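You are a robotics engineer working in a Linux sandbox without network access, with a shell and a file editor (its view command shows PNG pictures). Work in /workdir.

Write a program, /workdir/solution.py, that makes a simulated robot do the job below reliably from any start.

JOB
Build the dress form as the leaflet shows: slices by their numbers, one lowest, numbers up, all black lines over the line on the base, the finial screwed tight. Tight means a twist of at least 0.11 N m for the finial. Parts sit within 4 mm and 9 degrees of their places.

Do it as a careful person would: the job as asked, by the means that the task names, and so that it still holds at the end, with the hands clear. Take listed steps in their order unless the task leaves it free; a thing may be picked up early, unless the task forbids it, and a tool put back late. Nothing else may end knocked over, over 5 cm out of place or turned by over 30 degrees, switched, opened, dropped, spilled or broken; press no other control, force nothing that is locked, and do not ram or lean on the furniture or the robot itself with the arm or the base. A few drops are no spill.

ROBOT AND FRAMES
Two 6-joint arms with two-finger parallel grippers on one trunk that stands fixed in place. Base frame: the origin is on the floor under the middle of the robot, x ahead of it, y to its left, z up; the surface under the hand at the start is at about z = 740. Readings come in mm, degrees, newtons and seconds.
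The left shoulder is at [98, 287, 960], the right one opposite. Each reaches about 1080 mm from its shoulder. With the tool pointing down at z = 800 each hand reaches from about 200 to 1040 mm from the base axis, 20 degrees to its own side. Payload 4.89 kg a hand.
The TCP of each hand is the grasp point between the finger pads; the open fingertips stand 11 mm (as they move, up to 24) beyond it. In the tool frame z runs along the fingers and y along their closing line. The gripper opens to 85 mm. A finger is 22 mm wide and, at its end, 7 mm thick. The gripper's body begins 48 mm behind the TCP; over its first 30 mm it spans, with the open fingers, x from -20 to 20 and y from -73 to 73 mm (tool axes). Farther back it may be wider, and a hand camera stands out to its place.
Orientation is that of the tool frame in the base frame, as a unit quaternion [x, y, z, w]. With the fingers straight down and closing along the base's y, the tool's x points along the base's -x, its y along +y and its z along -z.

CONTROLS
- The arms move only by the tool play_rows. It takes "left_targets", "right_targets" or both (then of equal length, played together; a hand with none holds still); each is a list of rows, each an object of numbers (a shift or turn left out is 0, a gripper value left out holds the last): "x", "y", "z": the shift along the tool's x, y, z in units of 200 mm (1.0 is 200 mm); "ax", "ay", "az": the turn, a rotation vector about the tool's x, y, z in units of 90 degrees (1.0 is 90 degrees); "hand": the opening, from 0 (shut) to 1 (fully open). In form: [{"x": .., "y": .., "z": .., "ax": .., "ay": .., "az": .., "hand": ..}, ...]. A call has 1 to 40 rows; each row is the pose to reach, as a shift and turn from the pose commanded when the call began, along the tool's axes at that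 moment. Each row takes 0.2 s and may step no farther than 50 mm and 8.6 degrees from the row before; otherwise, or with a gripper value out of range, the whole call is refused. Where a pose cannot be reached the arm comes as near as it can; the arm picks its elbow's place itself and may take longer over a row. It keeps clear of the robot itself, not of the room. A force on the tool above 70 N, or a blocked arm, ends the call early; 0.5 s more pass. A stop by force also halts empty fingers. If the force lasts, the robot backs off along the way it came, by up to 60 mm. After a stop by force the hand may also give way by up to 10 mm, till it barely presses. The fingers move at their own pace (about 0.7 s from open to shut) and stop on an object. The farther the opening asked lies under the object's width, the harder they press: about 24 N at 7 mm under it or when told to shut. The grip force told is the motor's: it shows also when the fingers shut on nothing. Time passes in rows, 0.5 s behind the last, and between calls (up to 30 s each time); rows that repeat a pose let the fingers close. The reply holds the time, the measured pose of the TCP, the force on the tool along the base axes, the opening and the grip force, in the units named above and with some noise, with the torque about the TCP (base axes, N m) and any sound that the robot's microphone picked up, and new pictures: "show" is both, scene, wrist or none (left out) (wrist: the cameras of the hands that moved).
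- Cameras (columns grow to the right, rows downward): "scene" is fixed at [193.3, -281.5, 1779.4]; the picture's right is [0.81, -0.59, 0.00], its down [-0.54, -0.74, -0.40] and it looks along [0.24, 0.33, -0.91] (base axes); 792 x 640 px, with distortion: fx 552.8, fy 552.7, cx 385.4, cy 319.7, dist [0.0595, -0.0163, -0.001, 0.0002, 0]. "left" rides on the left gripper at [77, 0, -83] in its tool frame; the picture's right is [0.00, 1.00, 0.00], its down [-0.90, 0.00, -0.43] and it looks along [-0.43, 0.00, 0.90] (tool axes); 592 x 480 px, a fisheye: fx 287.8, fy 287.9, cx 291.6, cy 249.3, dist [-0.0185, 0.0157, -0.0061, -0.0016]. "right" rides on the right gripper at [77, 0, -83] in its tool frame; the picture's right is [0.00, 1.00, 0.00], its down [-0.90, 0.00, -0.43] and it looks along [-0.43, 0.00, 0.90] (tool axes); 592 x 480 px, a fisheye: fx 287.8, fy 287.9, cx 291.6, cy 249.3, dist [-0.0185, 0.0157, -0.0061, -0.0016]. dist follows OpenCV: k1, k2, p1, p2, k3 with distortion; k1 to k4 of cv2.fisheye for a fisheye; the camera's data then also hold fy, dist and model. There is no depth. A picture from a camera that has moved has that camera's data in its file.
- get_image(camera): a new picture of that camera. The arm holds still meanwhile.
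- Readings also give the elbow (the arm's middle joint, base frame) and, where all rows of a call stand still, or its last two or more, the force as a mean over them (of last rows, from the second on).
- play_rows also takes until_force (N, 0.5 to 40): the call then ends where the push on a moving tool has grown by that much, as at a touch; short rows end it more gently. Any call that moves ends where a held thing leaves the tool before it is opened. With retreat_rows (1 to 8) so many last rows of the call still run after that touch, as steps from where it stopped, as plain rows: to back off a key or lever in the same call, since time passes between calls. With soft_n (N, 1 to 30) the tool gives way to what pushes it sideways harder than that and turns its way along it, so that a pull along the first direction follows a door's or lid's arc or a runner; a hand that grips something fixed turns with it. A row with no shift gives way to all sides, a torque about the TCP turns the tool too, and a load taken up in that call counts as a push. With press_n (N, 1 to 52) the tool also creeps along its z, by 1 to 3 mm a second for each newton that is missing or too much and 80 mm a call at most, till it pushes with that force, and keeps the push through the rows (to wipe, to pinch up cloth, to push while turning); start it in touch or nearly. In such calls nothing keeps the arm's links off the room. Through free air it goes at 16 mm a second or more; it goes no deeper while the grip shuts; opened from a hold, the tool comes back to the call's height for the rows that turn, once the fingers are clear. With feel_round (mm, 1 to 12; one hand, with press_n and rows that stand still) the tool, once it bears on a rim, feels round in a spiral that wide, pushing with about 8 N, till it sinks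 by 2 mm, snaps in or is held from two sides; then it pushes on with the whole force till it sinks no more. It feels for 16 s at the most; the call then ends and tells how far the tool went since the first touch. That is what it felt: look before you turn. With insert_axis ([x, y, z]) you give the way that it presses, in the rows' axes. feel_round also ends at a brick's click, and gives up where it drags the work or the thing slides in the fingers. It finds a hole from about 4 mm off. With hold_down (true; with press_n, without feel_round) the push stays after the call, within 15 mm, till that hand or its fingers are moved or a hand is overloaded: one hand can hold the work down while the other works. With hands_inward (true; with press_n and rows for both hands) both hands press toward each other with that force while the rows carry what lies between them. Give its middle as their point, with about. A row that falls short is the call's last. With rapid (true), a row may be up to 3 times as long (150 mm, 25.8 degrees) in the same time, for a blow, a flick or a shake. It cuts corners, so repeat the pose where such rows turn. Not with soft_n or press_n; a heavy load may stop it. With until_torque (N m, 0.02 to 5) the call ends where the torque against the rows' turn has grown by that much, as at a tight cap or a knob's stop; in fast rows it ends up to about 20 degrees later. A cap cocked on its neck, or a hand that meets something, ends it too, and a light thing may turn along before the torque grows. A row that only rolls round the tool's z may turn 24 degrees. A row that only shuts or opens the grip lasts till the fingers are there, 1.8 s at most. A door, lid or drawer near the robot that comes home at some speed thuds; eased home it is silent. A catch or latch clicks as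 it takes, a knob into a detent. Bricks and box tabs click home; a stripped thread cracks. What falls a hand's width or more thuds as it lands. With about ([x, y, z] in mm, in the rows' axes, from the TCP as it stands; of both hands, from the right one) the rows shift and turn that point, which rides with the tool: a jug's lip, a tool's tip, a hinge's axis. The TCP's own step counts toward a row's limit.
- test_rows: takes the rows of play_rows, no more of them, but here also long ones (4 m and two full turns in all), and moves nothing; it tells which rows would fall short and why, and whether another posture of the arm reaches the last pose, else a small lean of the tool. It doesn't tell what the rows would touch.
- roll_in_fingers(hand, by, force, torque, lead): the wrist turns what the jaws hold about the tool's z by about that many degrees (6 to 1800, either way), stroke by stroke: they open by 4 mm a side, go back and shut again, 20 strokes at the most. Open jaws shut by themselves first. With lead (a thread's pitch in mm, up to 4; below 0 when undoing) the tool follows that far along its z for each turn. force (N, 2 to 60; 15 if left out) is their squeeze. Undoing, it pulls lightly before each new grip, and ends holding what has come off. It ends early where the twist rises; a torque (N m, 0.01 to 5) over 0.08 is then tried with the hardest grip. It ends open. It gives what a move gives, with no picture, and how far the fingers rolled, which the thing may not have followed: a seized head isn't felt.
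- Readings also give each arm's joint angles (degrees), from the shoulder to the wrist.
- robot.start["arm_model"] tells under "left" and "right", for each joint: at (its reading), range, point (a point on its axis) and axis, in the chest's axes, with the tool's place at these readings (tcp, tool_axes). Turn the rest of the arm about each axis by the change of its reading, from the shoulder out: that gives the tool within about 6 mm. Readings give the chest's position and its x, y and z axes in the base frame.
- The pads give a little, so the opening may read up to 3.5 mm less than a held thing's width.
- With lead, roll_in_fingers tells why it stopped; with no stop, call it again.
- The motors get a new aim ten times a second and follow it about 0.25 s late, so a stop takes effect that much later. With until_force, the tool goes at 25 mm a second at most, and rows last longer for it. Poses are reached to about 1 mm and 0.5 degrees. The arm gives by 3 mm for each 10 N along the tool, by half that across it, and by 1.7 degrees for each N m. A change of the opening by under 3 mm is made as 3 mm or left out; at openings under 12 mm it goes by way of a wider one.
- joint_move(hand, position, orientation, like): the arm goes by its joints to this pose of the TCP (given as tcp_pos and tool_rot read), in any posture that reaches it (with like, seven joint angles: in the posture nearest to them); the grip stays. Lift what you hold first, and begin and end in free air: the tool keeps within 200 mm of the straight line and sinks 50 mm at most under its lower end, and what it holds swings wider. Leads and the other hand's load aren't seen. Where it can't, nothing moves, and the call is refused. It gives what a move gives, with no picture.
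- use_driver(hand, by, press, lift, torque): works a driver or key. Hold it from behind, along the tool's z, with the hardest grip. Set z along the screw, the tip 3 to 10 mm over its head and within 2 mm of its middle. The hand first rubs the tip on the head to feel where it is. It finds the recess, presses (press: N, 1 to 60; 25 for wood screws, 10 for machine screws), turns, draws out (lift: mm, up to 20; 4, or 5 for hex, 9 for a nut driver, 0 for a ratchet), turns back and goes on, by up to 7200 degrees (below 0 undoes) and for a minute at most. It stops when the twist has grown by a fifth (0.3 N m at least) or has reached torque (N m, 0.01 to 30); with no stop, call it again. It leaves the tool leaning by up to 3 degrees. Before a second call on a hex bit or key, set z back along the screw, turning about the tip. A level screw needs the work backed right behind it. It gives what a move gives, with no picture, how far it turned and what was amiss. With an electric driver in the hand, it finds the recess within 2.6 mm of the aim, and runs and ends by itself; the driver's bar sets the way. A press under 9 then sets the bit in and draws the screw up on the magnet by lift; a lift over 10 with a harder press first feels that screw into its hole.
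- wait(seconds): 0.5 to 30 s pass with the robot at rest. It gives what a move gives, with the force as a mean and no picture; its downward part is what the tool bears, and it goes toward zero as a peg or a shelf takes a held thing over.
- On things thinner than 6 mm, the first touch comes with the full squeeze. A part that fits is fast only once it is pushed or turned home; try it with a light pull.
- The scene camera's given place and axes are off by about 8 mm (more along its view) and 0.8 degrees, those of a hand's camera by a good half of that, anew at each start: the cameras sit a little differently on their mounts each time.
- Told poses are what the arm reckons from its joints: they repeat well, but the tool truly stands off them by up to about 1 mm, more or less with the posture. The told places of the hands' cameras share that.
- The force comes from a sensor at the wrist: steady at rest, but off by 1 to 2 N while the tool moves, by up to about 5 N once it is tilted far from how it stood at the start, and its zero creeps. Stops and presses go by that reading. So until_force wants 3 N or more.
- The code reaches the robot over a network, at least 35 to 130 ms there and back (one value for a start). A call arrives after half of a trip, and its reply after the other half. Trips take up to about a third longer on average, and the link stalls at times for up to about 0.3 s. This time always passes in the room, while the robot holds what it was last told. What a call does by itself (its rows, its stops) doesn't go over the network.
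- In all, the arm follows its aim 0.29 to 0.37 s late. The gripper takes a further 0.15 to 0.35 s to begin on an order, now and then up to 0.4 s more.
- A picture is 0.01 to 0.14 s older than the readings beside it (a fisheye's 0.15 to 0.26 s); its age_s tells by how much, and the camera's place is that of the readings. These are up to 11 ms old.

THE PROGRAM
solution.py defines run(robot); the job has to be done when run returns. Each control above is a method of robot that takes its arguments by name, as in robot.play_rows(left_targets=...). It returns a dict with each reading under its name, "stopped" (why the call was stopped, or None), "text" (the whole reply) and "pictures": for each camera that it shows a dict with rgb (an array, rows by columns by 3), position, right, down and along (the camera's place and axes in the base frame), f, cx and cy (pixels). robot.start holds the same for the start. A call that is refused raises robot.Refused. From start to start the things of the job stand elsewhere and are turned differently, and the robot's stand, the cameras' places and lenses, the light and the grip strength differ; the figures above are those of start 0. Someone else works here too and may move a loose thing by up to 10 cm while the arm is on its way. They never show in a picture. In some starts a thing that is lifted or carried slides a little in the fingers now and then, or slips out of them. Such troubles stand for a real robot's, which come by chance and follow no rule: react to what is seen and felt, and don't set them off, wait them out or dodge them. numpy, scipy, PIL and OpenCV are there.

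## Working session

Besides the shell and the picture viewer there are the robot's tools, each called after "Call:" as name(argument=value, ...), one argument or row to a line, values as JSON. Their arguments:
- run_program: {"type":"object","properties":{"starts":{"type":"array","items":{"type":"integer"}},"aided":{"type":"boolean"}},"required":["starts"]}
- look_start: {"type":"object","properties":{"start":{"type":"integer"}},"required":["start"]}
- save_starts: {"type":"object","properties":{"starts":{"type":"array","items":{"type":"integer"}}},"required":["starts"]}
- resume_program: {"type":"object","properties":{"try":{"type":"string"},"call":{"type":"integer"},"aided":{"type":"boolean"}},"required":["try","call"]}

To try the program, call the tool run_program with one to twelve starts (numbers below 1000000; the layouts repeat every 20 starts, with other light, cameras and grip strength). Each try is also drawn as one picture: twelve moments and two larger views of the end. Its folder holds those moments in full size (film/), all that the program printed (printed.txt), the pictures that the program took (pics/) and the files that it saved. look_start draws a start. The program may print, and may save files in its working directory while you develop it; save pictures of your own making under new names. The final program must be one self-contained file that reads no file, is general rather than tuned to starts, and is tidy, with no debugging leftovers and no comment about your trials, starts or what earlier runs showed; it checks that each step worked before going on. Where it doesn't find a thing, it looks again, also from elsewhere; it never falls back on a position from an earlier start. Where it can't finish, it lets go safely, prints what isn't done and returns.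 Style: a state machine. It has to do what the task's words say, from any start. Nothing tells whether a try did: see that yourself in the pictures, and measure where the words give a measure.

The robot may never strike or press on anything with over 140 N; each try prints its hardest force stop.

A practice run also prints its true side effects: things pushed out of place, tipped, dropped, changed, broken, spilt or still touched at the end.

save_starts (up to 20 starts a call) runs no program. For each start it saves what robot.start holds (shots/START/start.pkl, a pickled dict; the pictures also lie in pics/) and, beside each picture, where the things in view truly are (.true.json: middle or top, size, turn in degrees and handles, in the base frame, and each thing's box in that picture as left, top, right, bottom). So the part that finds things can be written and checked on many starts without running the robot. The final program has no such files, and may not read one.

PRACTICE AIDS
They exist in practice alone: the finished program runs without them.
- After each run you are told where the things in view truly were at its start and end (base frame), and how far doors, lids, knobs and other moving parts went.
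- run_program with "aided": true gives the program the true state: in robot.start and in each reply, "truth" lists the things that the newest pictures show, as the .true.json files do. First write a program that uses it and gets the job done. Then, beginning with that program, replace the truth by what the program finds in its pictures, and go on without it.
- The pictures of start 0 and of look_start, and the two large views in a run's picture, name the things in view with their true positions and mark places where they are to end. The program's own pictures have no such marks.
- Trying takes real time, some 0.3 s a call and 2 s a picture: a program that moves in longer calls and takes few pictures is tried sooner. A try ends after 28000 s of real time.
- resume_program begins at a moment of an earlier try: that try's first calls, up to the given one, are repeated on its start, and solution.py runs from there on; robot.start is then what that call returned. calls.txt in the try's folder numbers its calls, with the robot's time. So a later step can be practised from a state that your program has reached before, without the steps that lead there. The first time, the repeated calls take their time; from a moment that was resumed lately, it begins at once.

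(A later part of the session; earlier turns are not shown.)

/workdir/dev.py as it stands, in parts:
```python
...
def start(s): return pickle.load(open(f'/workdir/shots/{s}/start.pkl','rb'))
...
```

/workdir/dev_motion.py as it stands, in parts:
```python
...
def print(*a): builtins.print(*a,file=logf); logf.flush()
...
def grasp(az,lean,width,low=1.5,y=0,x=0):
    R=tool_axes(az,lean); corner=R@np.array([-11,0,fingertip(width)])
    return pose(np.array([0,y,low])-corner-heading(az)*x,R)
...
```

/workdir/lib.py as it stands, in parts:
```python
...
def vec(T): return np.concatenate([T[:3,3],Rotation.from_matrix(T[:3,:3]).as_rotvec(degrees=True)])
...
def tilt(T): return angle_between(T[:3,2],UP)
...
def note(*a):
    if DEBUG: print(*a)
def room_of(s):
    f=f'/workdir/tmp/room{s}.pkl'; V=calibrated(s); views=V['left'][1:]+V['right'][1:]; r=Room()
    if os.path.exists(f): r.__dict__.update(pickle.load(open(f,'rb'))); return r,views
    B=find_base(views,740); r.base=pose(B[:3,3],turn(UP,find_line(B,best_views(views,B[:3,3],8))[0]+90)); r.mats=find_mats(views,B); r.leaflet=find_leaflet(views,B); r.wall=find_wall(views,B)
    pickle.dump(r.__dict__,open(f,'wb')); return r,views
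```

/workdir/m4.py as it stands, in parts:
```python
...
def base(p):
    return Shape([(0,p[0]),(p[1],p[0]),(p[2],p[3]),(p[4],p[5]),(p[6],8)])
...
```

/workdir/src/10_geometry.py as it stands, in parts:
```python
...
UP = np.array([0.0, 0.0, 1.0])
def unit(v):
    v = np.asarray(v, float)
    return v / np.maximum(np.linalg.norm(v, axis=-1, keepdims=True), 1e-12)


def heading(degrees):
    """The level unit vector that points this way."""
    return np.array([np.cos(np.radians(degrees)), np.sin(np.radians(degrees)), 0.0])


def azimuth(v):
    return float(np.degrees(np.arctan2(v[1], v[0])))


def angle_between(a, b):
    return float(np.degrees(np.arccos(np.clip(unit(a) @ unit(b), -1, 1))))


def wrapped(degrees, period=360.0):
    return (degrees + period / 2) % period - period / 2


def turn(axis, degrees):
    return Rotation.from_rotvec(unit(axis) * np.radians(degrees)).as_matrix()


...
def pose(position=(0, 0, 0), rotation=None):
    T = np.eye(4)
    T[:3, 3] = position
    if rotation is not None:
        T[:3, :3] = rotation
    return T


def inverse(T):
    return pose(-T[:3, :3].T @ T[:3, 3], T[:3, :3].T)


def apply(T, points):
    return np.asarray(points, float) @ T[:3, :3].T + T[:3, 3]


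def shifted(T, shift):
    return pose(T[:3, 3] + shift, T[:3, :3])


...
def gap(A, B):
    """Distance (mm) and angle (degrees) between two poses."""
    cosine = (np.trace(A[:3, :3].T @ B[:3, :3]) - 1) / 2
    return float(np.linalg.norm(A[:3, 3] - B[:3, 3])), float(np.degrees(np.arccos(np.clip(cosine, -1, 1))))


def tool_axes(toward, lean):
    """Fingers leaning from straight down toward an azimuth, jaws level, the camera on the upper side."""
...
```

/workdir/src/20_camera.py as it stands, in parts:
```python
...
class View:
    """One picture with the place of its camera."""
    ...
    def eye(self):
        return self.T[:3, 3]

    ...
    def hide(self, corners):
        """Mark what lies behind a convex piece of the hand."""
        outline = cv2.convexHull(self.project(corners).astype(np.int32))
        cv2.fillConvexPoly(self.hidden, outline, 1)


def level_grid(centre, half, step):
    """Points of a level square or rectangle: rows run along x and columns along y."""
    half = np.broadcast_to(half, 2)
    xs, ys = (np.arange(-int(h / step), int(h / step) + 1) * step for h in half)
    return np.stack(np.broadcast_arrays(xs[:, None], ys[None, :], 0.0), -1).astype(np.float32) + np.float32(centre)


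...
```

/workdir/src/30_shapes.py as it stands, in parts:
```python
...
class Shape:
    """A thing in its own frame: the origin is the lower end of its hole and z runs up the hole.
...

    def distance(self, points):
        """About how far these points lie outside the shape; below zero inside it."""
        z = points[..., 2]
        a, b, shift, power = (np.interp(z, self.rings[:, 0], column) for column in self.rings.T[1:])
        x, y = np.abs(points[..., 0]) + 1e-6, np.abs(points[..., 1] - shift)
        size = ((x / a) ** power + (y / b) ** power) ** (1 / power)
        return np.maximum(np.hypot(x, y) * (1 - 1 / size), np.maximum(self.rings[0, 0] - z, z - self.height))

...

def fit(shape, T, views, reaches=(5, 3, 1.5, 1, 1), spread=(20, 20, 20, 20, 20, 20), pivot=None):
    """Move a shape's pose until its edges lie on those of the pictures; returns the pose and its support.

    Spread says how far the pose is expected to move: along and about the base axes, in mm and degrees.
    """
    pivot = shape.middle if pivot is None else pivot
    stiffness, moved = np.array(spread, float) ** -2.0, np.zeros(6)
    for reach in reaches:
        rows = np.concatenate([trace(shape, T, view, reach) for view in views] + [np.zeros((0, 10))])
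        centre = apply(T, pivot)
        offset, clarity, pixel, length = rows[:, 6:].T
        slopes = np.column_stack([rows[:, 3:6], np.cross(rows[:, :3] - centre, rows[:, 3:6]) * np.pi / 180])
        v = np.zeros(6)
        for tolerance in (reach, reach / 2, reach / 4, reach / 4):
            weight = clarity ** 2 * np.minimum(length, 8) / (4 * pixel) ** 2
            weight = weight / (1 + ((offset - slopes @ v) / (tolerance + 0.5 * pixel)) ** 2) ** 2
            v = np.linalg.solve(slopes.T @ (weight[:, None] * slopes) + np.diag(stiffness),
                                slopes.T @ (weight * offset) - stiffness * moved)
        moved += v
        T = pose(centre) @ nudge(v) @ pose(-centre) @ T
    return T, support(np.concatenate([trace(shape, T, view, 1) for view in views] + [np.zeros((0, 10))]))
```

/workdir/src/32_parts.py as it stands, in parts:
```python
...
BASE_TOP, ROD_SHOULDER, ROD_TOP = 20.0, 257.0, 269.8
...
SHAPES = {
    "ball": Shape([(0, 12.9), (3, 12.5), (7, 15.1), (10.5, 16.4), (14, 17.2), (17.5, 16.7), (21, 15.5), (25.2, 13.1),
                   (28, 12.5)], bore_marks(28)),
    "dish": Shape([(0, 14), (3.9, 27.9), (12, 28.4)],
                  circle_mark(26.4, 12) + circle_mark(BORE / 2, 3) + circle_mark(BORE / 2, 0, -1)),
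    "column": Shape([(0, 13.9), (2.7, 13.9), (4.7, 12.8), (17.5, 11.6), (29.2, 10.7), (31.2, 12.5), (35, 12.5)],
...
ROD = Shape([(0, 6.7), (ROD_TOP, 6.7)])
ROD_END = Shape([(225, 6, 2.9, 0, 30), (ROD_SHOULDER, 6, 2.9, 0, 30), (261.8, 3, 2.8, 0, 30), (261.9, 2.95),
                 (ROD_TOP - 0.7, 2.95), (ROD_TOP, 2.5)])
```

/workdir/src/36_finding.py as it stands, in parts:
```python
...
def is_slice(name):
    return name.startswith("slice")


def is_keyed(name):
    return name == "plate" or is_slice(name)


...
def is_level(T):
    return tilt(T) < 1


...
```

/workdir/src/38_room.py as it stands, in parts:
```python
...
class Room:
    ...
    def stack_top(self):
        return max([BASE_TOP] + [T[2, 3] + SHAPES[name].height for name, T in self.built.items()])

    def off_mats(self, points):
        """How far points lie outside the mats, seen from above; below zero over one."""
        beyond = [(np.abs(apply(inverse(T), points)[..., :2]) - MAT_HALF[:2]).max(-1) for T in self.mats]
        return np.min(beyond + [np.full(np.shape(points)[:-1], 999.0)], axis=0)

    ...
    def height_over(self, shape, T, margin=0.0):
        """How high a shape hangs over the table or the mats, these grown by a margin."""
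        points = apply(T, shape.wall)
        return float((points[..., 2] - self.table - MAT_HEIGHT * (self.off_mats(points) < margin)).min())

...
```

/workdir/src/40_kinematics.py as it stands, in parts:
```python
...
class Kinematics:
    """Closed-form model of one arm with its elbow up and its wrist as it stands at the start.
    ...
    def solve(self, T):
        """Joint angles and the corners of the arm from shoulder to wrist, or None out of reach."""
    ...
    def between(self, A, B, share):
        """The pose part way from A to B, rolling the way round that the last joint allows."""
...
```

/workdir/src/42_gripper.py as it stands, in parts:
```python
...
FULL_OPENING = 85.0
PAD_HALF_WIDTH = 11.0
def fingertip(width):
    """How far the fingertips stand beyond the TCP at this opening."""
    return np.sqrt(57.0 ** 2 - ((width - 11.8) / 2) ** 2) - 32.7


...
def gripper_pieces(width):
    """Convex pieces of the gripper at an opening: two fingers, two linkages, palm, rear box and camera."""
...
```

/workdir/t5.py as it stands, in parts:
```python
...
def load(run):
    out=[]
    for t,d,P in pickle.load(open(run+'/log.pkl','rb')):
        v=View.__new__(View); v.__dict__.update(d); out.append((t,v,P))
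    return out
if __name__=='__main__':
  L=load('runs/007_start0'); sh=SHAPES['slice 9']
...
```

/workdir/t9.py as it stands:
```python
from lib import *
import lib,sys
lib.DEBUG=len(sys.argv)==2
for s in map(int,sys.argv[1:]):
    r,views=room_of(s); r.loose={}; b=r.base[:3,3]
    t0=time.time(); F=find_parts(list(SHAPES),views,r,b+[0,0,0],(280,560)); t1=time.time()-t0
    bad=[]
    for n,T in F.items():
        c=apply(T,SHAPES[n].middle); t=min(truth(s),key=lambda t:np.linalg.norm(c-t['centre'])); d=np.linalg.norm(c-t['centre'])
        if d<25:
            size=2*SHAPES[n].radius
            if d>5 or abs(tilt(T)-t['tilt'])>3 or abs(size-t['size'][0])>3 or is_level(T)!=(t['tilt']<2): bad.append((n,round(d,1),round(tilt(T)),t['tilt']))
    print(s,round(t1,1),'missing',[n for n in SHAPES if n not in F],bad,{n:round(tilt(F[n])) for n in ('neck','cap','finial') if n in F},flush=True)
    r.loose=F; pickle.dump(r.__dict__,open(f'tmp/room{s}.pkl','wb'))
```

```bash
cd /workdir; cat runs/008_start0/log.txt | tail -32 | cut -c1-260; python3 -c "
import pickle,pprint
s=pickle.load(open('shots/0/start.pkl','rb'));print(s.keys());pprint.pprint(s['arm_model']['right'],width=200)"; head -5 runs/008_start0/calls.txt | cut -c1-300
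```

```text
left_tcp_pos: [497.5, 37.9, 967.9]
left_tool_rot: [0.894, 0.099, 0.437, 0.007]
left_force: [-1.1, -1.8, -0.1]
left_mean force: [-1.06, -2.17, 0.95]
left_torque: [0.14, -0.1, 0.14]
left_grip_width: 50.4
left_finger_force: 7.5
left_joint angles: [41.6, 18.7, 0.0, 123.7, 183.4, 125.0, -139.2]
left_elbow: [156.9, 324.1, 1362.9]
right_tcp_pos: [400.0, -329.8, 1149.5]
right_tool_rot: [-0.001, 1.0, 0.0, 0.0]
right_force: [-0.5, 0.0, -1.3]
right_mean force: [-0.57, 0.3, -1.15]
right_torque: [0.0, -0.08, 0.0]
right_grip_width: 85.2
right_finger_force: 0.1
right_joint angles: [-7.5, -22.8, 0.0, 107.0, 84.2, 90.0, -7.6]
right_elbow: [-102.1, -391.2, 1352.1]
left joints allow a turn about the tool's z of: [30.0, -310.0]
the left tool went since the first touch: [-0.3, -1.1, -62.1]
chest position: [-0.0, -0.1, 960.2]
chest axes: [[1.0, 0.0, 0.0], [0.0, 1.0, 0.0], [0.0, 0.0, 1.0]]
 rel [ -0.08   0.34 205.99  -0.03   0.09   0.  ]
 after k 1.0 [-0.83 -0.19  1.44 -2.33  1.94 -0.98] 0.42
left [497.6  37.6 881.9] err [-0.11  0.03 -0.79 -0.05  0.08  0.  ] F [-1.  -1.5 -0.1] w 50.4 7.7 7 120.3
left [497.6  37.6 791.9] err [-0.01  0.13 -0.59 -0.05  0.08  0.  ] F [-0.7 -2.1  0. ] w 50.4 8.1 7 122.6
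stopped stopped in row 2 (left hand): the force on the tool changed by as much as was asked; the commanded pose now lies on the row's line, as far along as the tool got
left [497.6  37.6 782.7] err [-0.01  0.03  0.   -0.01  0.18 -0.1 ] F [-0.8 -1.8  1. ] w 50.4 8.0 2 124.0
 seat k 1.0 [-0.94 -0.    1.27 -0.56  2.48 -0.74] 0.47
 rel [-0.07  0.03 20.78  0.02  0.18 -0.1 ]
left [497.6  37.6 782.7] err [ 0.79 -0.47  0.   -0.1   0.07 -0.15] F [-0.8 -1.8 -0.4] w 64.8 0.0 1 125.5
left [434.9  31.6 832. ] err [ 0.37 -0.31 -0.25 -0.1   0.07 -0.15] F [-0.8 -1.7 -0.5] w 64.8 0.0 4 127.2
dict_keys(['stopped', 'text', 'clock', 'left_tcp_pos', 'left_tool_rot', 'left_force', 'left_torque', 'left_grip_width', 'left_finger_force', 'left_joint angles', 'left_elbow', 'right_tcp_pos', 'right_tool_rot', 'right_force', 'right_torque', 'right_grip_width', 'right_finger_force', 'right_joint angles', 'right_elbow', 'chest position', 'chest axes', 'pictures', 'arm_model'])
{'at': [12.59, 12.57, 0.0, 86.76, 99.33, 90.01, 12.54],
 'axis': [[0.0, 0.0, 1.0], [-0.218, 0.9759, 0.0], [0.0, 0.0, 0.0], [-0.218, 0.9759, 0.0], [0.218, -0.9759, 0.0], [-0.9759, -0.218, -0.0002], [0.0002, -0.0001, -1.0]],
 'point': [[60.0, -420.0, 0.0], [29.9, -285.3, 0.0], [29.9, -285.3, 0.0], [148.7, -393.0, 414.8], [526.2, -308.7, 351.3], [498.5, -184.7, 351.3], [596.2, -162.9, 251.3]],
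 'range': [[-170.0, 170.0], [-95.0, 112.0], [0.0, 0.0], [2.0, 164.0], [-66.0, 273.0], [-170.0, 170.0], [-175.0, 175.0]],
 'slides': [False, False, False, False, False, False, False],
 'tcp': [596.2, -162.9, 109.3],
 'tool_axes': [[-1.0, -0.001, -0.0002], [-0.001, 1.0, -0.0001], [0.0002, -0.0001, -1.0]]}
1 2.5 s play_rows
2 8.3 s play_rows
3 8.4 s get_image
4 10.0 s play_rows
5 11.2 s play_rows
```

```bash
cd /workdir
python3 - <<'E'
s=open('src/30_shapes.py').read()
s=s.replace('''spread=(20, 20, 20, 20, 20, 20), pivot=None):''','''spread=(20, 20, 20, 20, 20, 20), pivot=None, axes=None):''')
s=s.replace("along and about the base axes, in mm and degrees.","along and about these axes, in mm and degrees.")
s=s.replace('''    stiffness, moved = np.array(spread, float) ** -2.0, np.zeros(6)
''','''    frame = np.kron(np.eye(2), np.eye(3) if axes is None else axes)
    stiffness, moved = frame / np.square(spread) @ frame.T, np.zeros(6)
''')
s=s.replace('''            v = np.linalg.solve(slopes.T @ (weight[:, None] * slopes) + np.diag(stiffness),
                                slopes.T @ (weight * offset) - stiffness * moved)
''','''            v = np.linalg.solve(slopes.T @ (weight[:, None] * slopes) + stiffness,
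                                slopes.T @ (weight * offset) - stiffness @ moved)
''')
s=s.replace('''    def distance(self, points):''','''    def squeezed(self, share):
        """The same shape pressed together to this share of its width."""
        return Shape(self.rings * (1, 1, share, share, 1), self.marks * (1, share, 1, 1, share, 1, 1, 1))

    def distance(self, points):''')
open('src/30_shapes.py','w').write(s)
s=open('src/32_parts.py').read()
a=s.index("ROD_END = Shape")
s=s[:a]+'''

def rod_end(lowest):
    """The rod above a height: a flat bar that tapers to the threaded stud."""
    bar = [(min(lowest, ROD_SHOULDER - 1), 6, 2.9, 0, 30), (ROD_SHOULDER, 6, 2.9, 0, 30)] * (lowest < ROD_SHOULDER)
    return Shape(bar + [(261.8, 3, 2.8, 0, 30), (261.9, 2.95), (ROD_TOP - 0.7, 2.95), (ROD_TOP, 2.5)])


'''
open('src/32_parts.py','w').write(s)
E
cat > src/44_hand.py <<'E'
# ----------------------------------------------------------------------------- moving a hand

class Trouble(Exception):
    """A move did not go as it was meant to."""


class Hand:
    """One arm with its gripper and camera."""

    def __init__(self, robot, side):
        self.robot, self.side = robot, side
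        self.arm = Kinematics(side, robot.start)
        self.mount = np.eye(4)
        self.read(robot.start)
        self.aim, self.opening = self.T, FULL_OPENING
        self.part = self.hold = None  # the name of what it holds, and its pose in the tool's frame

    def read(self, reply):
        self.reply = reply
        self.T = pose(reply[f"{self.side}_tcp_pos"], Rotation.from_quat(reply[f"{self.side}_tool_rot"]).as_matrix())
        self.force = np.array(reply.get(f"{self.side}_mean force", reply[f"{self.side}_force"]))
        self.width, self.squeeze = reply[f"{self.side}_grip_width"], reply[f"{self.side}_finger_force"]

    def row(self, T):
        step = inverse(self.aim) @ T
        values = [*step[:3, 3] / 200, *Rotation.from_matrix(step[:3, :3]).as_rotvec(degrees=True) / 90]
        return dict(zip(("x", "y", "z", "ax", "ay", "az", "hand"), map(float, values + [self.opening / FULL_OPENING])))

    def call(self, poses, **options):
        """Play one call's rows; returns why it was stopped, or None."""
        self.read(self.robot.play_rows(**{f"{self.side}_targets": [self.row(T) for T in poses]}, **options))
        stopped, run = self.reply["stopped"], unit(poses[-1][:3, 3] - self.aim[:3, 3])
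        if "press_n" in options:
            self.aim = pose(self.T[:3, 3], poses[-1][:3, :3])
        elif not stopped:
            self.aim = poses[-1]
        elif "row's line" in stopped:
            self.aim = shifted(self.aim, run * ((self.T[:3, 3] - self.aim[:3, 3]) @ run))
        else:
            self.aim = self.T
        note(self.side[0], len(poses), options or '', self.aim[:3, 3], 'err', vec(self.T @ pose(rotation=self.aim[:3, :3].T)) - [*self.aim[:3, 3], 0, 0, 0], 'F', self.force, 'w', self.width, self.squeeze, 't', self.reply['clock'], stopped and stopped[:90] or '', ' '.join(l for l in self.reply['text'].split('\n') if 'short' in l or 'sound' in l or 'went' in l))  #DEV
        return stopped

    def steps(self, A, B, pace):
        """Poses from A to B, a row apart, easing in and out."""
        shares = np.linspace(0, 1, 13)
        fine = [self.arm.between(A, B, share) for share in shares]
        rows = np.cumsum([0] + [max(mm / 44, degrees / 7.6, 1e-6) / pace for mm, degrees in map(gap, fine, fine[1:])])
        for count in range(1, 400):
            speeds = np.minimum(1, 0.34 * np.minimum(np.arange(count) + 1.5, np.arange(count)[::-1] + 0.6))
            if speeds.sum() >= rows[-1]:
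                break
        return [self.arm.between(A, B, share) for share in np.interp(np.cumsum(speeds) / speeds.sum(), rows / rows[-1], shares)]

    def move(self, *goals, pace=1.0):
        """Go through free air by way of these poses."""
        poses = [T for A, B in zip((self.aim,) + goals, goals) for T in self.steps(A, B, pace)] + [goals[-1]]
        while poses:
            count = next((k for k, T in enumerate(poses[:40]) if gap(self.aim, T)[1] > 170), 40)
            stopped, poses = self.call(poses[:count]), poses[count:]
            if stopped:
                raise Trouble(stopped)
        mm, degrees = gap(self.aim, self.T)
        if mm > 4 or degrees > 2:
            self.aim = self.T
            raise Trouble("the arm fell short")
        self.aim = self.arm.between(self.aim, self.T, 0.3)

    def feel(self, goal, force, stride=5.0):
        """Go straight toward a pose, this many mm a row, until a push of this force is met; tells whether it was."""
        count = int(np.clip(np.ceil(gap(self.aim, goal)[0] / stride), 1, 39))
        stopped = self.call([self.arm.between(self.aim, goal, (k + 1) / count) for k in range(count)], until_force=force)
        if stopped and "row's line" not in stopped:
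            raise Trouble(stopped)
        return bool(stopped)

    def set_opening(self, opening):
        self.opening = float(np.clip(opening, 0, FULL_OPENING))
        self.call([self.aim])

    def look(self):
        """A picture from this hand, with its own fingers marked."""
        view = View(self.robot.get_image(camera=self.side)["pictures"][self.side])
        view.T = view.told @ self.mount
        for piece in gripper_pieces(round(self.width))[:5]:
            view.hide(apply(self.T, piece))
        view.hidden = cv2.dilate(view.hidden, np.ones((7, 7)))
        return view


def viewpoint(target, toward, lean, distance):
    """The tool pose from which a hand's camera has a target well in view."""
    R = tool_axes(toward, lean)
    return pose(target - R @ (np.array([77, 0, -83]) + distance * np.array([-0.34, 0, 0.94])), R)


E
cat > src/46_planning.py <<'E'
# ----------------------------------------------------------------------------- planning

THREADING_LEAN = 55.0  # at this lean of the tool the rod passes between the fingers and clears the camera
HOVER = 45.0
GRIPS = {  # height of the grip on each part, and how far the pads reach below it
    "ball": (14, 10), "dish": (8, 6), "column": (22, 10), "plate": (5, 3.5), "neck": (7, 5.5), "cap": (4, 2.5),
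    "finial": (18.5, 10), **{f"slice {number}": (6, 4.5) for number in range(1, 13)}}
PAD = level_grid((0, -19, 0), (PAD_HALF_WIDTH, 19), 0.5).reshape(-1, 3)[:, [0, 2, 1]]

Grasp = namedtuple("Grasp", "hand hold opening")  # hold: the part's pose in the tool's frame


@lru_cache(maxsize=None)
def grip_span(name):
    """A part's width between the pads, and the point in the middle between them."""
    height, reach = GRIPS[name]
    z, _, half, shift, _ = SHAPES[name].rings.T
    levels = np.linspace(height - reach, min(height + 15, z[-1]), 30)
    low, high = np.interp(levels, z, shift - half).min(), np.interp(levels, z, shift + half).max()
    return high - low, np.array([0, (low + high) / 2, height])


def hold_for(name, R, down, reach):
    """A part's pose in a tool that is turned by R against it, with the pads reaching this far down past the grip."""
    width, point = grip_span(name)
    depths = PAD @ unit((down @ R) * (1, 0, 1))
    spot = PAD[np.abs(depths - depths.max() + reach) < 0.4].mean(0) + fingertip(width) * UP
    return inverse(pose(point - R @ spot, R))


def turns_of(name):
    """The directions, in a part's frame, from which it can be taken."""
    return (0, 180) if is_keyed(name) else range(0, 360, 20)


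class Planner:
    """Chooses grasps, places and routes that keep the arms clear of the room and of each other."""

    def __init__(self, room, hands):
        self.room, self.hands = room, hands

    @staticmethod
    def links(hand, T):
        """The joint angles at a pose, and centres and radii of spheres round the arm; None out of reach."""
        solution = hand.arm.solve(T)
        if solution is None or hand.arm.slack(solution[0]) < 4:
            return None
        joints, (shoulder, upper, elbow, end, knuckle, wrist) = solution
        runs = [(shoulder, upper, 7, 62), (elbow, end, 7, 52), (end, knuckle, 3, 60), (wrist, wrist, 1, 58),
                (wrist, apply(T, -115 * UP), 4, 42)]
        return (joints, np.concatenate([np.linspace(a, b, count) for a, b, count, _ in runs]),
                np.concatenate([np.full(count, radius) for *_, count, radius in runs]))

    def clearance(self, hand, T, opening, without=(), load=None):
        """The least room round an arm at a pose; below zero where it collides or cannot be."""
        links, room = self.links(hand, T), self.room
        if links is None:
            return -99.0
        _, centres, radii = links
        gripper = apply(T, np.concatenate(gripper_pieces(round(opening))))
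        if (gripper[:, 2] - MAT_HEIGHT * (room.off_mats(gripper) < 2)).min() < room.table + 0.9:
            return -1.0
        points = np.concatenate([centres, gripper] + ([apply(T @ load[1], SHAPES[load[0]].wall[:, ::4]).reshape(-1, 3)] if load else []))
        radii = np.concatenate([radii, np.zeros(len(points) - len(radii))])
        other = self.hands[self.hands[0] is hand]
        others = other.arm.solve(other.T)[1]
        others = np.concatenate([np.linspace(others[:-1], others[1:], 4).reshape(-1, 3), np.linspace(others[-1], other.T[:3, 3], 4)])
        outer, outer_radii = points[14::4], radii[14::4]
        own = np.concatenate([centres[:10], np.linspace(centres[0] - 250 * UP, centres[0], 4)])
        return min(room.clearance(points, radii, without),
                   (centres[:, 2] - radii[:len(centres)]).min() - room.table - MAT_HEIGHT,
                   (np.maximum(points[:, 0] - 175, points[:, 2] - 790) - radii)[7:].min(),
                   (cdist(points[:len(centres)], others).min(1) - radii[:len(centres)]).min() - 90,
                   (cdist(outer, others).min(1) - outer_radii).min() - 90,
                   (cdist(outer[1:], own).min(1) - outer_radii[1:]).min() - 70)

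    def leg_is_clear(self, hand, A, B, opening, without=()):
        load = hand.part and (hand.part, hand.hold)
        ends = [self.clearance(hand, T, opening, without, load) for T in (A, B)]
        mm, degrees = gap(A, B)
        count = int(max(mm / 14, degrees / 4)) + 2
        before = hand.arm.solve(A)
        for share in np.arange(1, count + 1) / count:
            T = hand.arm.between(A, B, share)
            needed = min(14, ends[0] + 0.1 * share * mm, max(ends[1], 2) + 0.1 * (1 - share) * mm) - 1.5
            if self.clearance(hand, T, opening, without, load) < needed:
                return False
            now = hand.arm.solve(T)
            if now is None or (before is not None and np.abs(now[0] - before[0]).max() > 30):
                return False
            before = now
        return True

    def route(self, hand, goal, opening):
        """Poses by way of which a hand gets from where it is to a goal, or None."""
        start = hand.aim

        def raised(T, height):
            return shifted(T, max(0, self.room.table + height - T[2, 3]) * UP)

        ways = [[]] + [[raised(T, height) for T in ends] for height in (130, 220, 350)
                       for ends in ((goal,), (start,), (start, goal))]
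        for x, y, lift in product((500, 650), (200, 0, 350), (350, 0)):
            middle = pose((x, y * hand.arm.mirror[1] * -1, self.room.table + 380), tool_axes(180, 0))
            ways.append([raised(start, lift), middle, raised(goal, lift)])
        for way in ways:
            poses = [start] + [T for T in way if min(max(gap(T, start)), max(gap(T, goal))) > 1] + [goal]
            if all(self.leg_is_clear(hand, A, B, opening) for A, B in zip(poses, poses[1:])):
                return poses[1:]
        return None

    def pick_room(self, hand, name, T, hold):
        """The room for taking a part that lies at T, and the opening to come with."""
        tool, width, best = T @ inverse(hold), grip_span(name)[0], (-99.0, FULL_OPENING)
        closed = self.clearance(hand, tool, width, [name])
        for spare in (22, 11) if closed > 0 else ():
            opening = min(width + spare, FULL_OPENING)
            room = min([closed] + [self.clearance(hand, shifted(tool, lift * UP), opening, [name]) for lift in (0, 20, HOVER)])
            best = max(best, (min(room, spare), opening))
        return best

    def seat_for(self, name, hold, toward):
        """How a held part is turned on the rod when the fingers point about this way; in the base's frame."""
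        yaw = toward - azimuth(self.room.base[:, 0]) - azimuth(hold[2, :3])
        return turn(UP, 0 if is_slice(name) else 180 * round(yaw / 180) if is_keyed(name) else yaw)

    def threading_room(self, hand, name, hold, seat):
        """The room for taking a held part down the rod, looking at the rod first and leaving afterwards."""
        width = grip_span(name)[0]
        tools = [self.room.base @ pose(z * UP, seat) @ inverse(hold) for z in np.linspace(self.room.stack_top(), ROD_TOP + 12, 4)]
        tools += [tools[0] @ pose(-60 * UP), behind(tools[-1])]
        joints = [hand.arm.solve(T) for T in tools]
        if any(solution is None for solution in joints) or np.ptp([solution[0][5] for solution in joints]) > 90:
            return -99.0
        slack = min(hand.arm.slack(solution[0]) for solution in joints)
        return min([2 * slack] + [self.clearance(hand, T, min(width + 14, FULL_OPENING), ["form", name]) for T in tools])

    def threading_ways(self, name):
        """(room, hand, hold, direction of the fingers) of the ways to thread a part, roomiest first."""
        ways = []
        for hand, direction in product(self.hands, turns_of(name)):
            hold = hold_for(name, tool_axes(direction, THREADING_LEAN), -UP, GRIPS[name][1])
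            toward = azimuth(self.room.base[:, 0]) + direction
            for toward in (toward, toward + 180)[:2 if name == "plate" else 1]:
                ways.append((self.threading_room(hand, name, hold, self.seat_for(name, hold, toward)), hand, hold, toward))
        return sorted((way for way in ways if way[0] > 6), key=lambda way: -way[0])

    def direct_grasps(self, name, T):
        """Grasps on a part that lies level at T with which it can be threaded, best first."""
        ways, grasps = self.threading_ways(name), []
        if is_keyed(name):
            holds = [(room, hand, hold) for room, hand, hold, _ in ways]
        else:
            holds = [(max([way[0] for way in ways if way[1] is hand] + [-99]), hand,
                      hold_for(name, tool_axes(direction, THREADING_LEAN), -UP, GRIPS[name][1]))
                     for hand, direction in product(self.hands, turns_of(name))]
        for room, hand, hold in holds:
            pick, opening = self.pick_room(hand, name, T, hold) if room > 0 else (-99, 0)
            if pick > 4:
                grasps.append((min(pick, 16) + min(room, 30) / 3 - self.effort(hand, T @ inverse(hold)), Grasp(hand, hold, opening)))
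        return [grasp for _, grasp in sorted(grasps, key=lambda entry: -entry[0])]

    @staticmethod
    def effort(hand, T):
        """A small cost for reaching across to the other side and for coming near a joint's end."""
        return max(0, T[1, 3] * hand.arm.mirror[1]) / 60 + max(0, 25 - hand.arm.slack(hand.arm.solve(T)[0])) / 5

    def righting_grasps(self, name, T):
        """Grasps on a part, however it lies, with which it can be set down upright or more nearly so; best first."""
        grasps, down = [], -T[2, :3]
        for hand, direction, lean in product(self.hands, turns_of(name), (0, 15, -15, 30, -30, 45, 60)):
            jaws = heading(direction + 90)
            if abs(jaws @ down) > 0.45:
                continue
            z = turn(jaws, -lean) @ unit(down - jaws * (jaws @ down))
            R = np.column_stack([np.cross(jaws, z), jaws, z])
            left = abs(leftover_tilt(inverse(pose(rotation=R))))
            if 20 < left and tilt(T) < 120:
                continue
            for reach in np.arange(GRIPS[name][1] if tilt(T) < 60 else min(9, SHAPES[name].height / 2 - 1.5), 0, -2)[:4]:
                hold = hold_for(name, R, down, reach)
                pick, opening = self.pick_room(hand, name, T, hold)
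                if pick > 2:
                    cost = left / 2 + abs(lean) / 15 + 12 * abs(jaws @ down) + self.effort(hand, T @ inverse(hold))
                    grasps.append((min(pick, 16) + 2 * min(reach, 6) - cost, Grasp(hand, hold, opening)))
                if pick != -99:
                    break
        return [grasp for _, grasp in sorted(grasps, key=lambda entry: -entry[0])]

    def free_spots(self, name):
        """Level places with room for a part, those in front of the base first."""
        room, radius = self.room, SHAPES[name].radius
        spots = level_grid(room.base[:3, 3] + (-60, 0, 0), (150, 400), 25.0).reshape(-1, 3).astype(float)
        spots = spots[np.abs(room.off_mats(spots)) > radius + 18]
        spots[:, 2] += MAT_HEIGHT * (room.off_mats(spots) < 0)
        spots = sorted(spots, key=lambda spot: np.linalg.norm(spot - room.base[:3, 3] + (140, 0, 0)))
        return (spot for spot in spots if room.clearance(spot[None] + 6 * UP, np.array([radius]), [name]) > 25)

    def places(self, hand, name, hold):
        """Poses at which a held part can be set down and from which it can then be taken for threading."""
        shape, width = SHAPES[name], grip_span(name)[0]
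        lean = turn(hold[1, :3], leftover_tilt(hold))
        ways = self.threading_ways(name) if is_keyed(name) else None
        for needed, spot in ((needed, spot) for needed in (14, 5) for spot in islice(self.free_spots(name), 60)):
            options = []
            for yaw in range(0, 360, 30):
                T = pose(spot, turn(UP, yaw) @ lean)
                T = shifted(T, -self.room.height_over(shape, T) * UP)
                tool = T @ inverse(hold)
                if min(self.clearance(hand, shifted(tool, lift * UP), min(width + 16, FULL_OPENING), [name])
                       for lift in (0.5, HOVER)) > needed:
                    options.append((self.effort(hand, tool) + gap(hand.aim, tool)[1] / 60, yaw, T))
            for _, yaw, T in sorted(options, key=lambda option: option[:2]):
                level = pose(spot, turn(UP, yaw))
                if (any(self.pick_room(other, name, level, grip)[0] > needed for _, other, grip, _ in ways) if ways
                        else name == "finial" or self.direct_grasps(name, level)):
                    yield T


def leftover_tilt(hold):
    """How far a part held like this still leans when the tool is as near level as the table lets it be."""
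    lean = np.degrees(np.arctan2(hold[0, 2], -hold[2, 2]))
    if -36 <= lean <= 62 or -56 <= lean < -36:
        return float(min(lean + 36, 0))
    return float(min(wrapped(lean - 62), wrapped(lean + 48), key=abs))


def behind(T):
    """The pose from which a tool that is to be at T sees the rod past the part it holds."""
    return shifted(T, -55 * unit(T[:3, 2] * (1, 1, 0)))


E
cat > head_dev.py <<'E'
from collections import Counter, namedtuple
from functools import cached_property, lru_cache
from itertools import combinations, islice, product

import cv2
import numpy as np
from scipy.spatial.distance import cdist
from scipy.spatial.transform import Rotation

import pickle, time  #DEV
E
cat > t12.py <<'E'
from lib import *
import lib,sys
class Rb: pass
def setup(s):
    rb=Rb(); rb.start=start(s); hands=[Hand(rb,'left'),Hand(rb,'right')]; r,_=room_of(s)
    return hands,r,Planner(r,hands)
def home(h): return pose((380,400 if h.side=='left' else -330,1150),tool_axes(180,0))
if __name__=='__main__':
  for s in map(int,sys.argv[1:]):
    hands,r,P=setup(s); out=[]; t0=time.time()
    for h in hands: h.T=h.aim=home(h)
    for name in list(SHAPES)[:-1]:
        for k in range(4):
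            T=r.loose[name]
            for h in hands: h.T=h.aim=home(h)
            g=P.direct_grasps(name,T) if is_level(T) else []
            if g:
                g=g[0]; h=g.hand; tool=T@inverse(g.hold); rt=P.route(h,shifted(tool,HOVER*UP),g.opening)
                h.aim=shifted(tool,HOVER*UP); h.part=name; h.hold=g.hold; del r.loose[name]
                w=[w for w in P.threading_ways(name) if w[1] is h and (not is_keyed(name) or np.allclose(w[2],g.hold))][0]
                top=r.base@pose((ROD_TOP+12)*UP,P.seat_for(name,g.hold,w[3]))@inverse(g.hold)
                rt2=P.route(h,behind(top),grip_span(name)[0]); h.part=None
                out.append(f"{name.replace('slice ','')}:{h.side[0]}{round(wrapped(w[3]))}/{round(w[0])}"+('' if rt else '!R1')+('' if rt2 else '!R2'))
                r.built[name]=pose((r.stack_top()-(9 if name=='column' else 0))*UP); break
            g=P.righting_grasps(name,T)
            if not g: out.append(name+':NOGRASP'); del r.loose[name]; break
            g=g[0]; h=g.hand; tool=T@inverse(g.hold); rt=P.route(h,shifted(tool,HOVER*UP),g.opening); h.aim=shifted(tool,HOVER*UP)
            pl=next(P.places(h,name,g.hold),None)
            if pl is None: out.append(name+':NOPLACE'); del r.loose[name]; break
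            out.append(f"[{h.side[0]}{round(tilt(T))}>{round(tilt(pl))}]"+('' if rt else '!R1')); r.loose[name]=pose(pl[:3,3],turn(UP,azimuth(pl[:,0])))
    print(s,round(time.time()-t0),round(azimuth(r.base[:,0])),' '.join(out),flush=True)
E
export OMP_NUM_THREADS=1; (python3 t12.py 0 1 2 3 4 7 > tmp/o1 2>&1 & python3 t12.py 8 10 11 14 15 16 > tmp/o2 2>&1; wait); cat tmp/o1 tmp/o2
```

```text
0 10 10 ball:r90/45 [l12>0] dish:r70/62 column:l10/59 plate:r10/32 [r0>0] 1:r10/32 2:l10/60 [r9>0] 3:l10/60 4:l10/60 5:l10/60 6:r10/32 7:l10/60 8:r10/32 9:l-170/49 10:r10/32 11:l10/60 12:l-170/49 [l23>0] neck:l-150/89 cap:r150/74
1 12 -58 ball:r-98/62 dish:l-78/65 column:l-78/66 [r17>0] plate:r122/67 1:r122/67 2:r122/67 [r9>0] 3:r122/67 4:l-58/23 5:l-58/23 6:r-58/43 7:l-58/23 8:r-58/43 9:l-58/23 10:r-58/43 [l9>0] 11:r122/67 12:l-58/23 neck:NOPLACE cap:r142/88
2 11 -89 ball:r-29/39 dish:l-149/64 column:l-149/74 plate:r91/46 [r9>0] 1:r-89/15 [l0>0] 2:l-89/47 [r0>0] 3:l-89/47 4:l-89/47 [l13>0] 5:l-89/47!R2 6:r-89/13 7:l-89/47 [r0>0] 8:r91/46 9:l-89/47 10:r-89/13 11:l-89/47 [l0>0] 12:r91/46 [l36>0] neck:r151/84 cap:r151/85
3 11 -87 ball:r114/58 dish:l-87/54 [r18>0] column:r-87/68 plate:r-87/69 1:r94/47 2:r94/47 3:r-87/68 [l17>0] 4:l-87/54 5:l-87/54 [r0>0] 6:r94/47 7:r94/47 8:r-87/69 9:r94/47 10:r-87/69 [l0>0] 11:r-87/69 12:r-87/69 neck:l-146/70 cap:r154/99
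4 11 -16 ball:r-36/41 dish:l-96/52 column:l-136/52 plate:l-16/39!R1!R2 1:r-16/45 [l0>0] 2:r-16/46 [l11>0] 3:r-16/46 4:l-16/39 5:l-16/39 6:r-16/47 7:l-16/39 8:r-16/49 9:r-16/50 10:r164/65 [l14>0] 11:r-16/54 12:r-16/55 [l25>0] neck:r144/97 cap:r144/97
7 10 -128 ball:r72/50 dish:l-128/62 column:l-68/64 [r14>0] plate:l-128/62 [r0>0] 1:l-128/62 2:l-128/62 3:r52/36 [l0>0] 4:l-128/62 5:l-128/62 [r16>0] 6:l-128/62 7:r52/36 [r0>0] 8:l-128/62 9:l-128/62 10:l-128/62 11:l-128/62 12:l-128/62 [l22>0] neck:l-68/64 cap:r132/68
8 10 176 ball:r-104/62 dish:l-84/55 column:l-84/55 plate:r-4/53 [r0>0] 1:r176/39 2:r176/45 3:r176/50 4:l-4/55 5:r176/61 6:r176/67 [l14>0] 7:r-4/53 8:r176/72 9:r-4/54 10:r-4/54 11:r-4/53 12:l-4/55 neck:l-144/69 cap:r156/98
10 7 -169 ball:r111/59 dish:l-89/52 column:NOGRASP plate:l11/29 [r9>0] 1:l11/27 2:l11/27 [r0>0] 3:l11/27 [l0>0] 4:l11/27 [l15>0] 5:l11/27 [r0>0] 6:l11/27 7:l11/27 [r0>0] 8:l11/30 9:l11/30 [r0>0] 10:l11/29 11:l11/27 12:l11/26 neck:l-129/55 cap:r131/78
11 8 144 ball:r-36/40 dish:l-136/61 column:NOGRASP plate:r144/64 1:r144/71 2:r-36/40 3:r144/79 [l0>0] 4:r144/79 5:r-36/40 6:r144/79 7:r-36/40 8:r144/79 [l0>0] 9:r-36/40 10:r144/79 [l0>0] 11:r-36/40 [l0>0] 12:r-36/40 neck:l-156/74 cap:r144/79
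14 9 -99 [r17>0] ball:l20/36 dish:l-59/52 column:l20/59 plate:r80/50 [r11>0] 1:l-99/46 2:l-99/46 3:r80/50 4:l-99/46 5:l-99/46 6:r80/50 [l0>0] 7:l-99/46 8:r80/50 9:l-99/46 10:l-99/46 11:l-99/46 [l12>0] 12:l-99/46 neck:l20/59 cap:r-20/58
15 13 72 [r74>0] ball:r132/62 [l13>0] dish:r132/67 column:l-128/58 plate:r72/34 1:r72/34 2:l-108/46 [r0>0] 3:l-108/46!R2 4:l-108/46 [l0>0] 5:l-108/46 6:r-108/30 [l0>0] 7:r72/40 8:r72/42 [l0>0] 9:r-108/32 [r0>0] 10:r-108/32 11:r-108/31!R1!R2 12:l-108/46 neck:l-148/77 cap:r152/88
16 8 112 ball:r-88/57 dish:l-128/57 column:l-128/57 plate:r112/54 [r6>0] 1:r112/54 2:l-68/55 3:r-68/50 4:l-68/55 5:r112/54 [r15>0] 6:r-68/50 7:l-68/56 8:r112/54 9:l-68/56 10:r112/54 11:l-68/56 12:r112/54 neck:l-148/63 cap:r132/72
```

```bash
cd /workdir; python3 - <<'E'
s=open('src/46_planning.py').read()
s=s.replace('''Grasp = namedtuple("Grasp", "hand hold opening")  # hold: the part's pose in the tool's frame
''','''# hold: the part's pose in the tool's frame; rest: how the part is turned when set down, or None if it is to be threaded
Grasp = namedtuple("Grasp", "hand hold opening rest")
''')
s=s.replace("Grasp(hand, hold, opening)))\n        return [grasp for _, grasp in sorted(grasps, key=lambda entry: -entry[0])]\n\n    @static","Grasp(hand, hold, opening, None)))\n        return [grasp for _, grasp in sorted(grasps, key=lambda entry: -entry[0])]\n\n    @static")
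a=s.index("    def righting_grasps"); b=s.index("    def free_spots")
s=s[:a]+'''    def righting_grasps(self, name, T):
        """Grasps on a part, however it lies, for setting it down elsewhere, upright if that can be; best first."""
        grasps, down = [], -T[2, :3]
        for hand, direction, lean in product(self.hands, turns_of(name), (0, 15, -15, 30, -30, 45, 60)):
            jaws = heading(direction + 90)
            if abs(jaws @ down) > 0.45:
                continue
            z = turn(jaws, -lean) @ unit(down - jaws * (jaws @ down))
            R = np.column_stack([np.cross(jaws, z), jaws, z])
            left = leftover_tilt(R)
            rest = turn(jaws, left)
            if abs(left) > (20 if tilt(T) < 130 else 95 if name == "column" else 75):
                left, rest = 120, T[:3, :3]
            for reach in np.arange(GRIPS[name][1] if tilt(T) < 60 else min(9, SHAPES[name].height / 2 - 1.5), 0, -2)[:4]:
                hold = hold_for(name, R, down, reach)
                pick, opening = self.pick_room(hand, name, T, hold)
                if pick > 2:
                    cost = abs(left) / 2 + abs(lean) / 15 + 12 * abs(jaws @ down) + self.effort(hand, T @ inverse(hold))
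                    grasps.append((min(pick, 16) + 2 * min(reach, 6) - cost, Grasp(hand, hold, opening, rest)))
                    break
        return [grasp for _, grasp in sorted(grasps, key=lambda entry: -entry[0])]

'''+s[b:]
a=s.index("    def places"); b=s.index("def behind")
s=s[:a]+'''    def places(self, hand, name, hold, rest):
        """Poses at which a held part can be set down and from which it can be taken again for its next step."""
        shape, opening = SHAPES[name], min(grip_span(name)[0] + 16, FULL_OPENING)
        lying = angle_between(rest[:, 2], UP) > 45
        for needed, spot in ((needed, spot) for needed in (14, 5) for spot in islice(self.free_spots(name), 40)):
            options = []
            for yaw in range(0, 360, 30):
                T = pose(spot, turn(UP, yaw) @ rest)
                T = shifted(T, -self.room.height_over(shape, T) * UP)
                tool = T @ inverse(hold)
                if min(self.clearance(hand, shifted(tool, lift * UP), opening, [name]) for lift in (1, HOVER)) > needed:
                    options.append((self.effort(hand, tool) + gap(hand.aim, tool)[1] / 60, yaw, T))
            for _, yaw, T in sorted(options, key=lambda option: option[:2]):
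                if lying:
                    onward = any(grasp.rest[2, 2] > T[2, 2] + 0.2 for grasp in self.righting_grasps(name, T)[:3])
                else:
                    onward = name == "finial" or self.direct_grasps(name, pose(spot, turn(UP, azimuth(T[:, 0]))), needed)
                if onward:
                    yield T


def leftover_tilt(R):
    """How far a part still leans, about the jaws, when a tool turned by R against it leans as far as the table allows."""
    lean = np.degrees(np.arctan2(R[2, 0], -R[2, 2]))
    if -56 <= lean <= 62:
        return float(min(lean + 36, 0))
    return float(min(wrapped(lean - 62), wrapped(lean + 48), key=abs))


'''+s[b:]
s=s.replace("def direct_grasps(self, name, T):","def direct_grasps(self, name, T, needed=4):").replace("if pick > 4:","if pick > needed:")
open('src/46_planning.py','w').write(s)
s=open('t12.py').read()
s=s.replace("P.places(h,name,g.hold)","P.places(h,name,g.hold,g.rest)").replace("r.loose[name]=pose(pl[:3,3],turn(UP,azimuth(pl[:,0])))","r.loose[name]=pl if tilt(pl)>80 else pose(pl[:3,3],turn(UP,azimuth(pl[:,0])))")
s=s.replace("{round(tilt(pl))}]","{round(tilt(pl))} {round(180-tilt(pl@inverse(g.hold)))}]")
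s=s.replace("rt=P.route(h,shifted(tool,HOVER*UP),g.opening)\n","rt=P.route(h,shifted(tool,HOVER*UP),g.opening)\n                if not rt: print(name,h.side,vec(tool),h.arm.solve(tool)[0],P.clearance(h,shifted(tool,HOVER*UP),g.opening),[round(P.clearance(h,shifted(tool,z*UP),g.opening)) for z in range(0,400,40)])\n")
open('t12.py','w').write(s)
E
export OMP_NUM_THREADS=1; (python3 t12.py 1 2 4 > tmp/o1 2>&1 & python3 t12.py  10 11 15 > tmp/o2 2>&1; wait); cat tmp/o1 tmp/o2
```

```text
1 12 -58 ball:r-98/62 dish:l-78/65 column:l-78/66 [r17>0 13] plate:r122/67 1:r122/67 2:r122/67 [r9>0 22] 3:r122/67 4:l-58/23 5:l-58/23 6:r-58/43 7:l-58/23 8:r-58/43 9:l-58/23 10:r-58/43 [l9>0 6] 11:r122/67 12:l-58/23 neck:NOPLACE cap:r142/88
2 13 -89 ball:r-29/39 dish:l-149/64 column:l-149/74 plate:r91/46 [r9>0 39] 1:r-89/15 [l0>0 30] 2:l-89/47 [r0>0 15] 3:l-89/47 4:l-89/47 [l13>0 9] 5:l-89/47!R2 6:r-89/13 7:l-89/47 [r0>0 30] 8:r91/46 9:l-89/47 10:r-89/13 11:l-89/47 [l0>0 15] 12:r91/46 [l36>0 21] neck:r151/84 cap:r151/85
plate left [ 471.51 -316.62  771.17 -158.21   -4.71  -82.36] [  64.15   66.76   65.87  161.23  139.21 -125.75] 19.577111802353215 [11, 21, 12, 12, -15, -36, -71, -98, -121, -97]
4 11 -16 ball:r-36/41 dish:l-96/52 column:l-136/52 plate:l-16/39!R1!R2 1:r-16/45 [l0>0 0] 2:r-16/46 [l11>0 4] 3:r-16/46 4:l-16/39 5:l-16/39 6:r-16/47 7:l-16/39 8:r-16/49 9:r-16/50 10:r164/65 [l14>0 9] 11:r-16/54 12:r-16/55 [l25>0 22] neck:r144/97 cap:r144/97
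10 10 -169 ball:r111/59 dish:l-89/52 [l93>93 15] column:NOPLACE plate:l11/29 [r9>0 7] 1:l11/27 2:l11/27 [r0>0 15] 3:l11/27 [l0>0 0] 4:l11/27 [l15>0 11] 5:l11/27 [r0>0 30] 6:l11/27 7:l11/27 [r0>0 0] 8:l11/30 9:l11/30 [r0>0 30] 10:l11/29 11:l11/27 12:l11/26 neck:l-129/55 cap:r131/78
11 13 144 ball:r-36/40 dish:l-136/61 [l90>90 0] column:NOPLACE plate:r144/64 1:r144/71 2:r-36/40 3:r144/79 [l0>0 0] 4:r144/79 5:r-36/40 6:r144/79 7:r-36/40 8:r144/79 [l0>0 0] 9:r-36/40 10:r144/79 [l0>0 0] 11:r-36/40 [l0>0 0] 12:r-36/40 neck:l-156/74 cap:r144/79
slice 11 right [509.27 311.29 771.21 150.81 -23.95  78.5 ] [  62.55   70.16   53.48  136.78  143.91 -106.11] 20.212428546730763 [12, 21, 18, -11, -45, -72, -83, -83, -83, -83]
15 14 72 [r74>0 59] ball:r132/62 [l13>0 12] dish:r132/67 column:l-128/58 plate:r72/34 1:r72/34 2:l-108/46 [r0>0 15] 3:l-108/46!R2 4:l-108/46 [l0>0 0] 5:l-108/46 6:r-108/30 [l0>0 30] 7:r72/40 8:r72/42 [l0>0 0] 9:r-108/32 [r0>0 30] 10:r-108/32 11:r-108/31!R1!R2 12:l-108/46 neck:l-148/77 cap:r152/88
```

```bash
cd /workdir; cat > t13.py <<'E'
from t12 import *
for s,name in ((1,'neck'),(10,'column')):
    hands,r,P=setup(s)
    for h in hands: h.T=h.aim=home(h)
    T=r.loose[name]
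    if s==10:
        g=P.righting_grasps(name,T)[0]; T=next(P.places(g.hand,name,g.hold,g.rest)); r.loose[name]=T
    for g in P.righting_grasps(name,T)[:6]:
        h=g.hand; spot=next(P.free_spots(name)); Q=pose(spot,g.rest); Q=shifted(Q,-r.height_over(SHAPES[name],Q)*UP); tool=Q@inverse(g.hold)
        print(name,h.side,tilt(Q),vec(g.hold),vec(tool),[round(P.clearance(h,pose(spot,turn(UP,y))@pose(-spot)@tool,44,[name])) for y in range(0,360,30)], apply(tool,np.concatenate(gripper_pieces(44)))[:,2].min())
E
python3 t13.py
```

```text
neck left 0.0 [   2.02   -0.     27.8  -106.28 -126.66   16.88] [356.82 -89.22 767.06 106.28 126.66 -16.88] [47, 50, 55, 55, 72, 48, 41, -99, 0, -8, 25, 40] 742.7523719449114
neck left 0.0 [  -2.02   -0.     27.8  -128.08  107.47  -20.34] [ 356.82  -89.22  767.06  128.08 -107.47   20.34] [47, -99, 69, 70, 77, 48, 41, 39, 0, -8, 25, 40] 742.7523719449114
neck left 0.0 [ -3.66  -0.    24.41 -98.67 117.58 -27.83] [ 359.65  -86.32  762.72   98.67 -117.58   27.83] [-1, -1, -99, -1, -1, -1, -1, -1, -1, -1, -1, -1] 738.2347916189757
neck left 0.0 [   3.66    0.     24.41 -119.73 -100.47   33.77] [359.65 -86.32 762.72 119.73 100.47 -33.77] [-1, -1, -1, -1, -1, -1, -1, -1, -99, -1, -1, -1] 738.2347916189757
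neck right 0.0 [   8.57   -0.     26.91  131.59 -110.41  -13.77] [ 357.49  -93.04  768.1  -131.59  110.41   13.77] [44, 46, 26, 15, 39, 45, 46, 44, 71, 69, 46, 44] 744.3201502393549
neck left 0.0 [  -1.84    0.     27.86 -107.13  127.67  -15.53] [ 359.05  -89.76  767.23  107.13 -127.67   15.53] [41, 47, -99, 66, 66, 50, 47, 40, 27, -2, 5, 39] 743.0336104140927
column right 15.65104808553709 [  11.88    0.     32.04   20.27 -114.98  -12.58] [ 408.65 -126.74  761.37  -17.55   99.56   14.55] [-99, -99, -99, -1, -99, -99, -99, -99, -99, -1, -99, -1] 684.5943259350558
column right 16.651048085537095 [-16.75  -0.    26.77 128.28  22.62 105.09] [ 409.65 -126.38  758.18 -110.54  -19.49 -121.28] [-99, -99, -99, -1, -1, -1, -1, -1, -1, -1, -99, -99] 692.5134809060228
column left 16.651048085537095 [-16.75  -0.    26.77 128.28  22.62 105.09] [ 409.65 -126.38  758.18 -110.54  -19.49 -121.28] [-99, -1, -99, -99, -99, -99, -1, -1, -99, -99, -99, -99] 692.5134809060228
column right 93.43147304794343 [ 21.96   0.    13.6   -0.   -86.57   0.  ] [ 458.07 -118.1   768.17   -5.6  -179.91    0.  ] [45, 36, 35, 47, 76, 64, 50, -99, 33, 49, 37, 34] 746.1917723182148
column right 93.43147304794343 [ 20.95   0.    10.57  -0.   -71.57   0.  ] [ 453.62 -117.82  770.2     5.13  164.93   -0.68] [48, 39, 39, 46, 57, 36, 25, -99, 52, 48, 42, 37] 746.1238826050744
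column right 93.43147304794343 [ -20.95   -0.     10.57 -105.25    0.   -146.02] [ 453.62 -117.82  770.2   177.91   -5.54   23.42] [42, -99, 39, 46, 57, 36, 25, 32, 52, 48, 42, 37] 746.1238826050744
```

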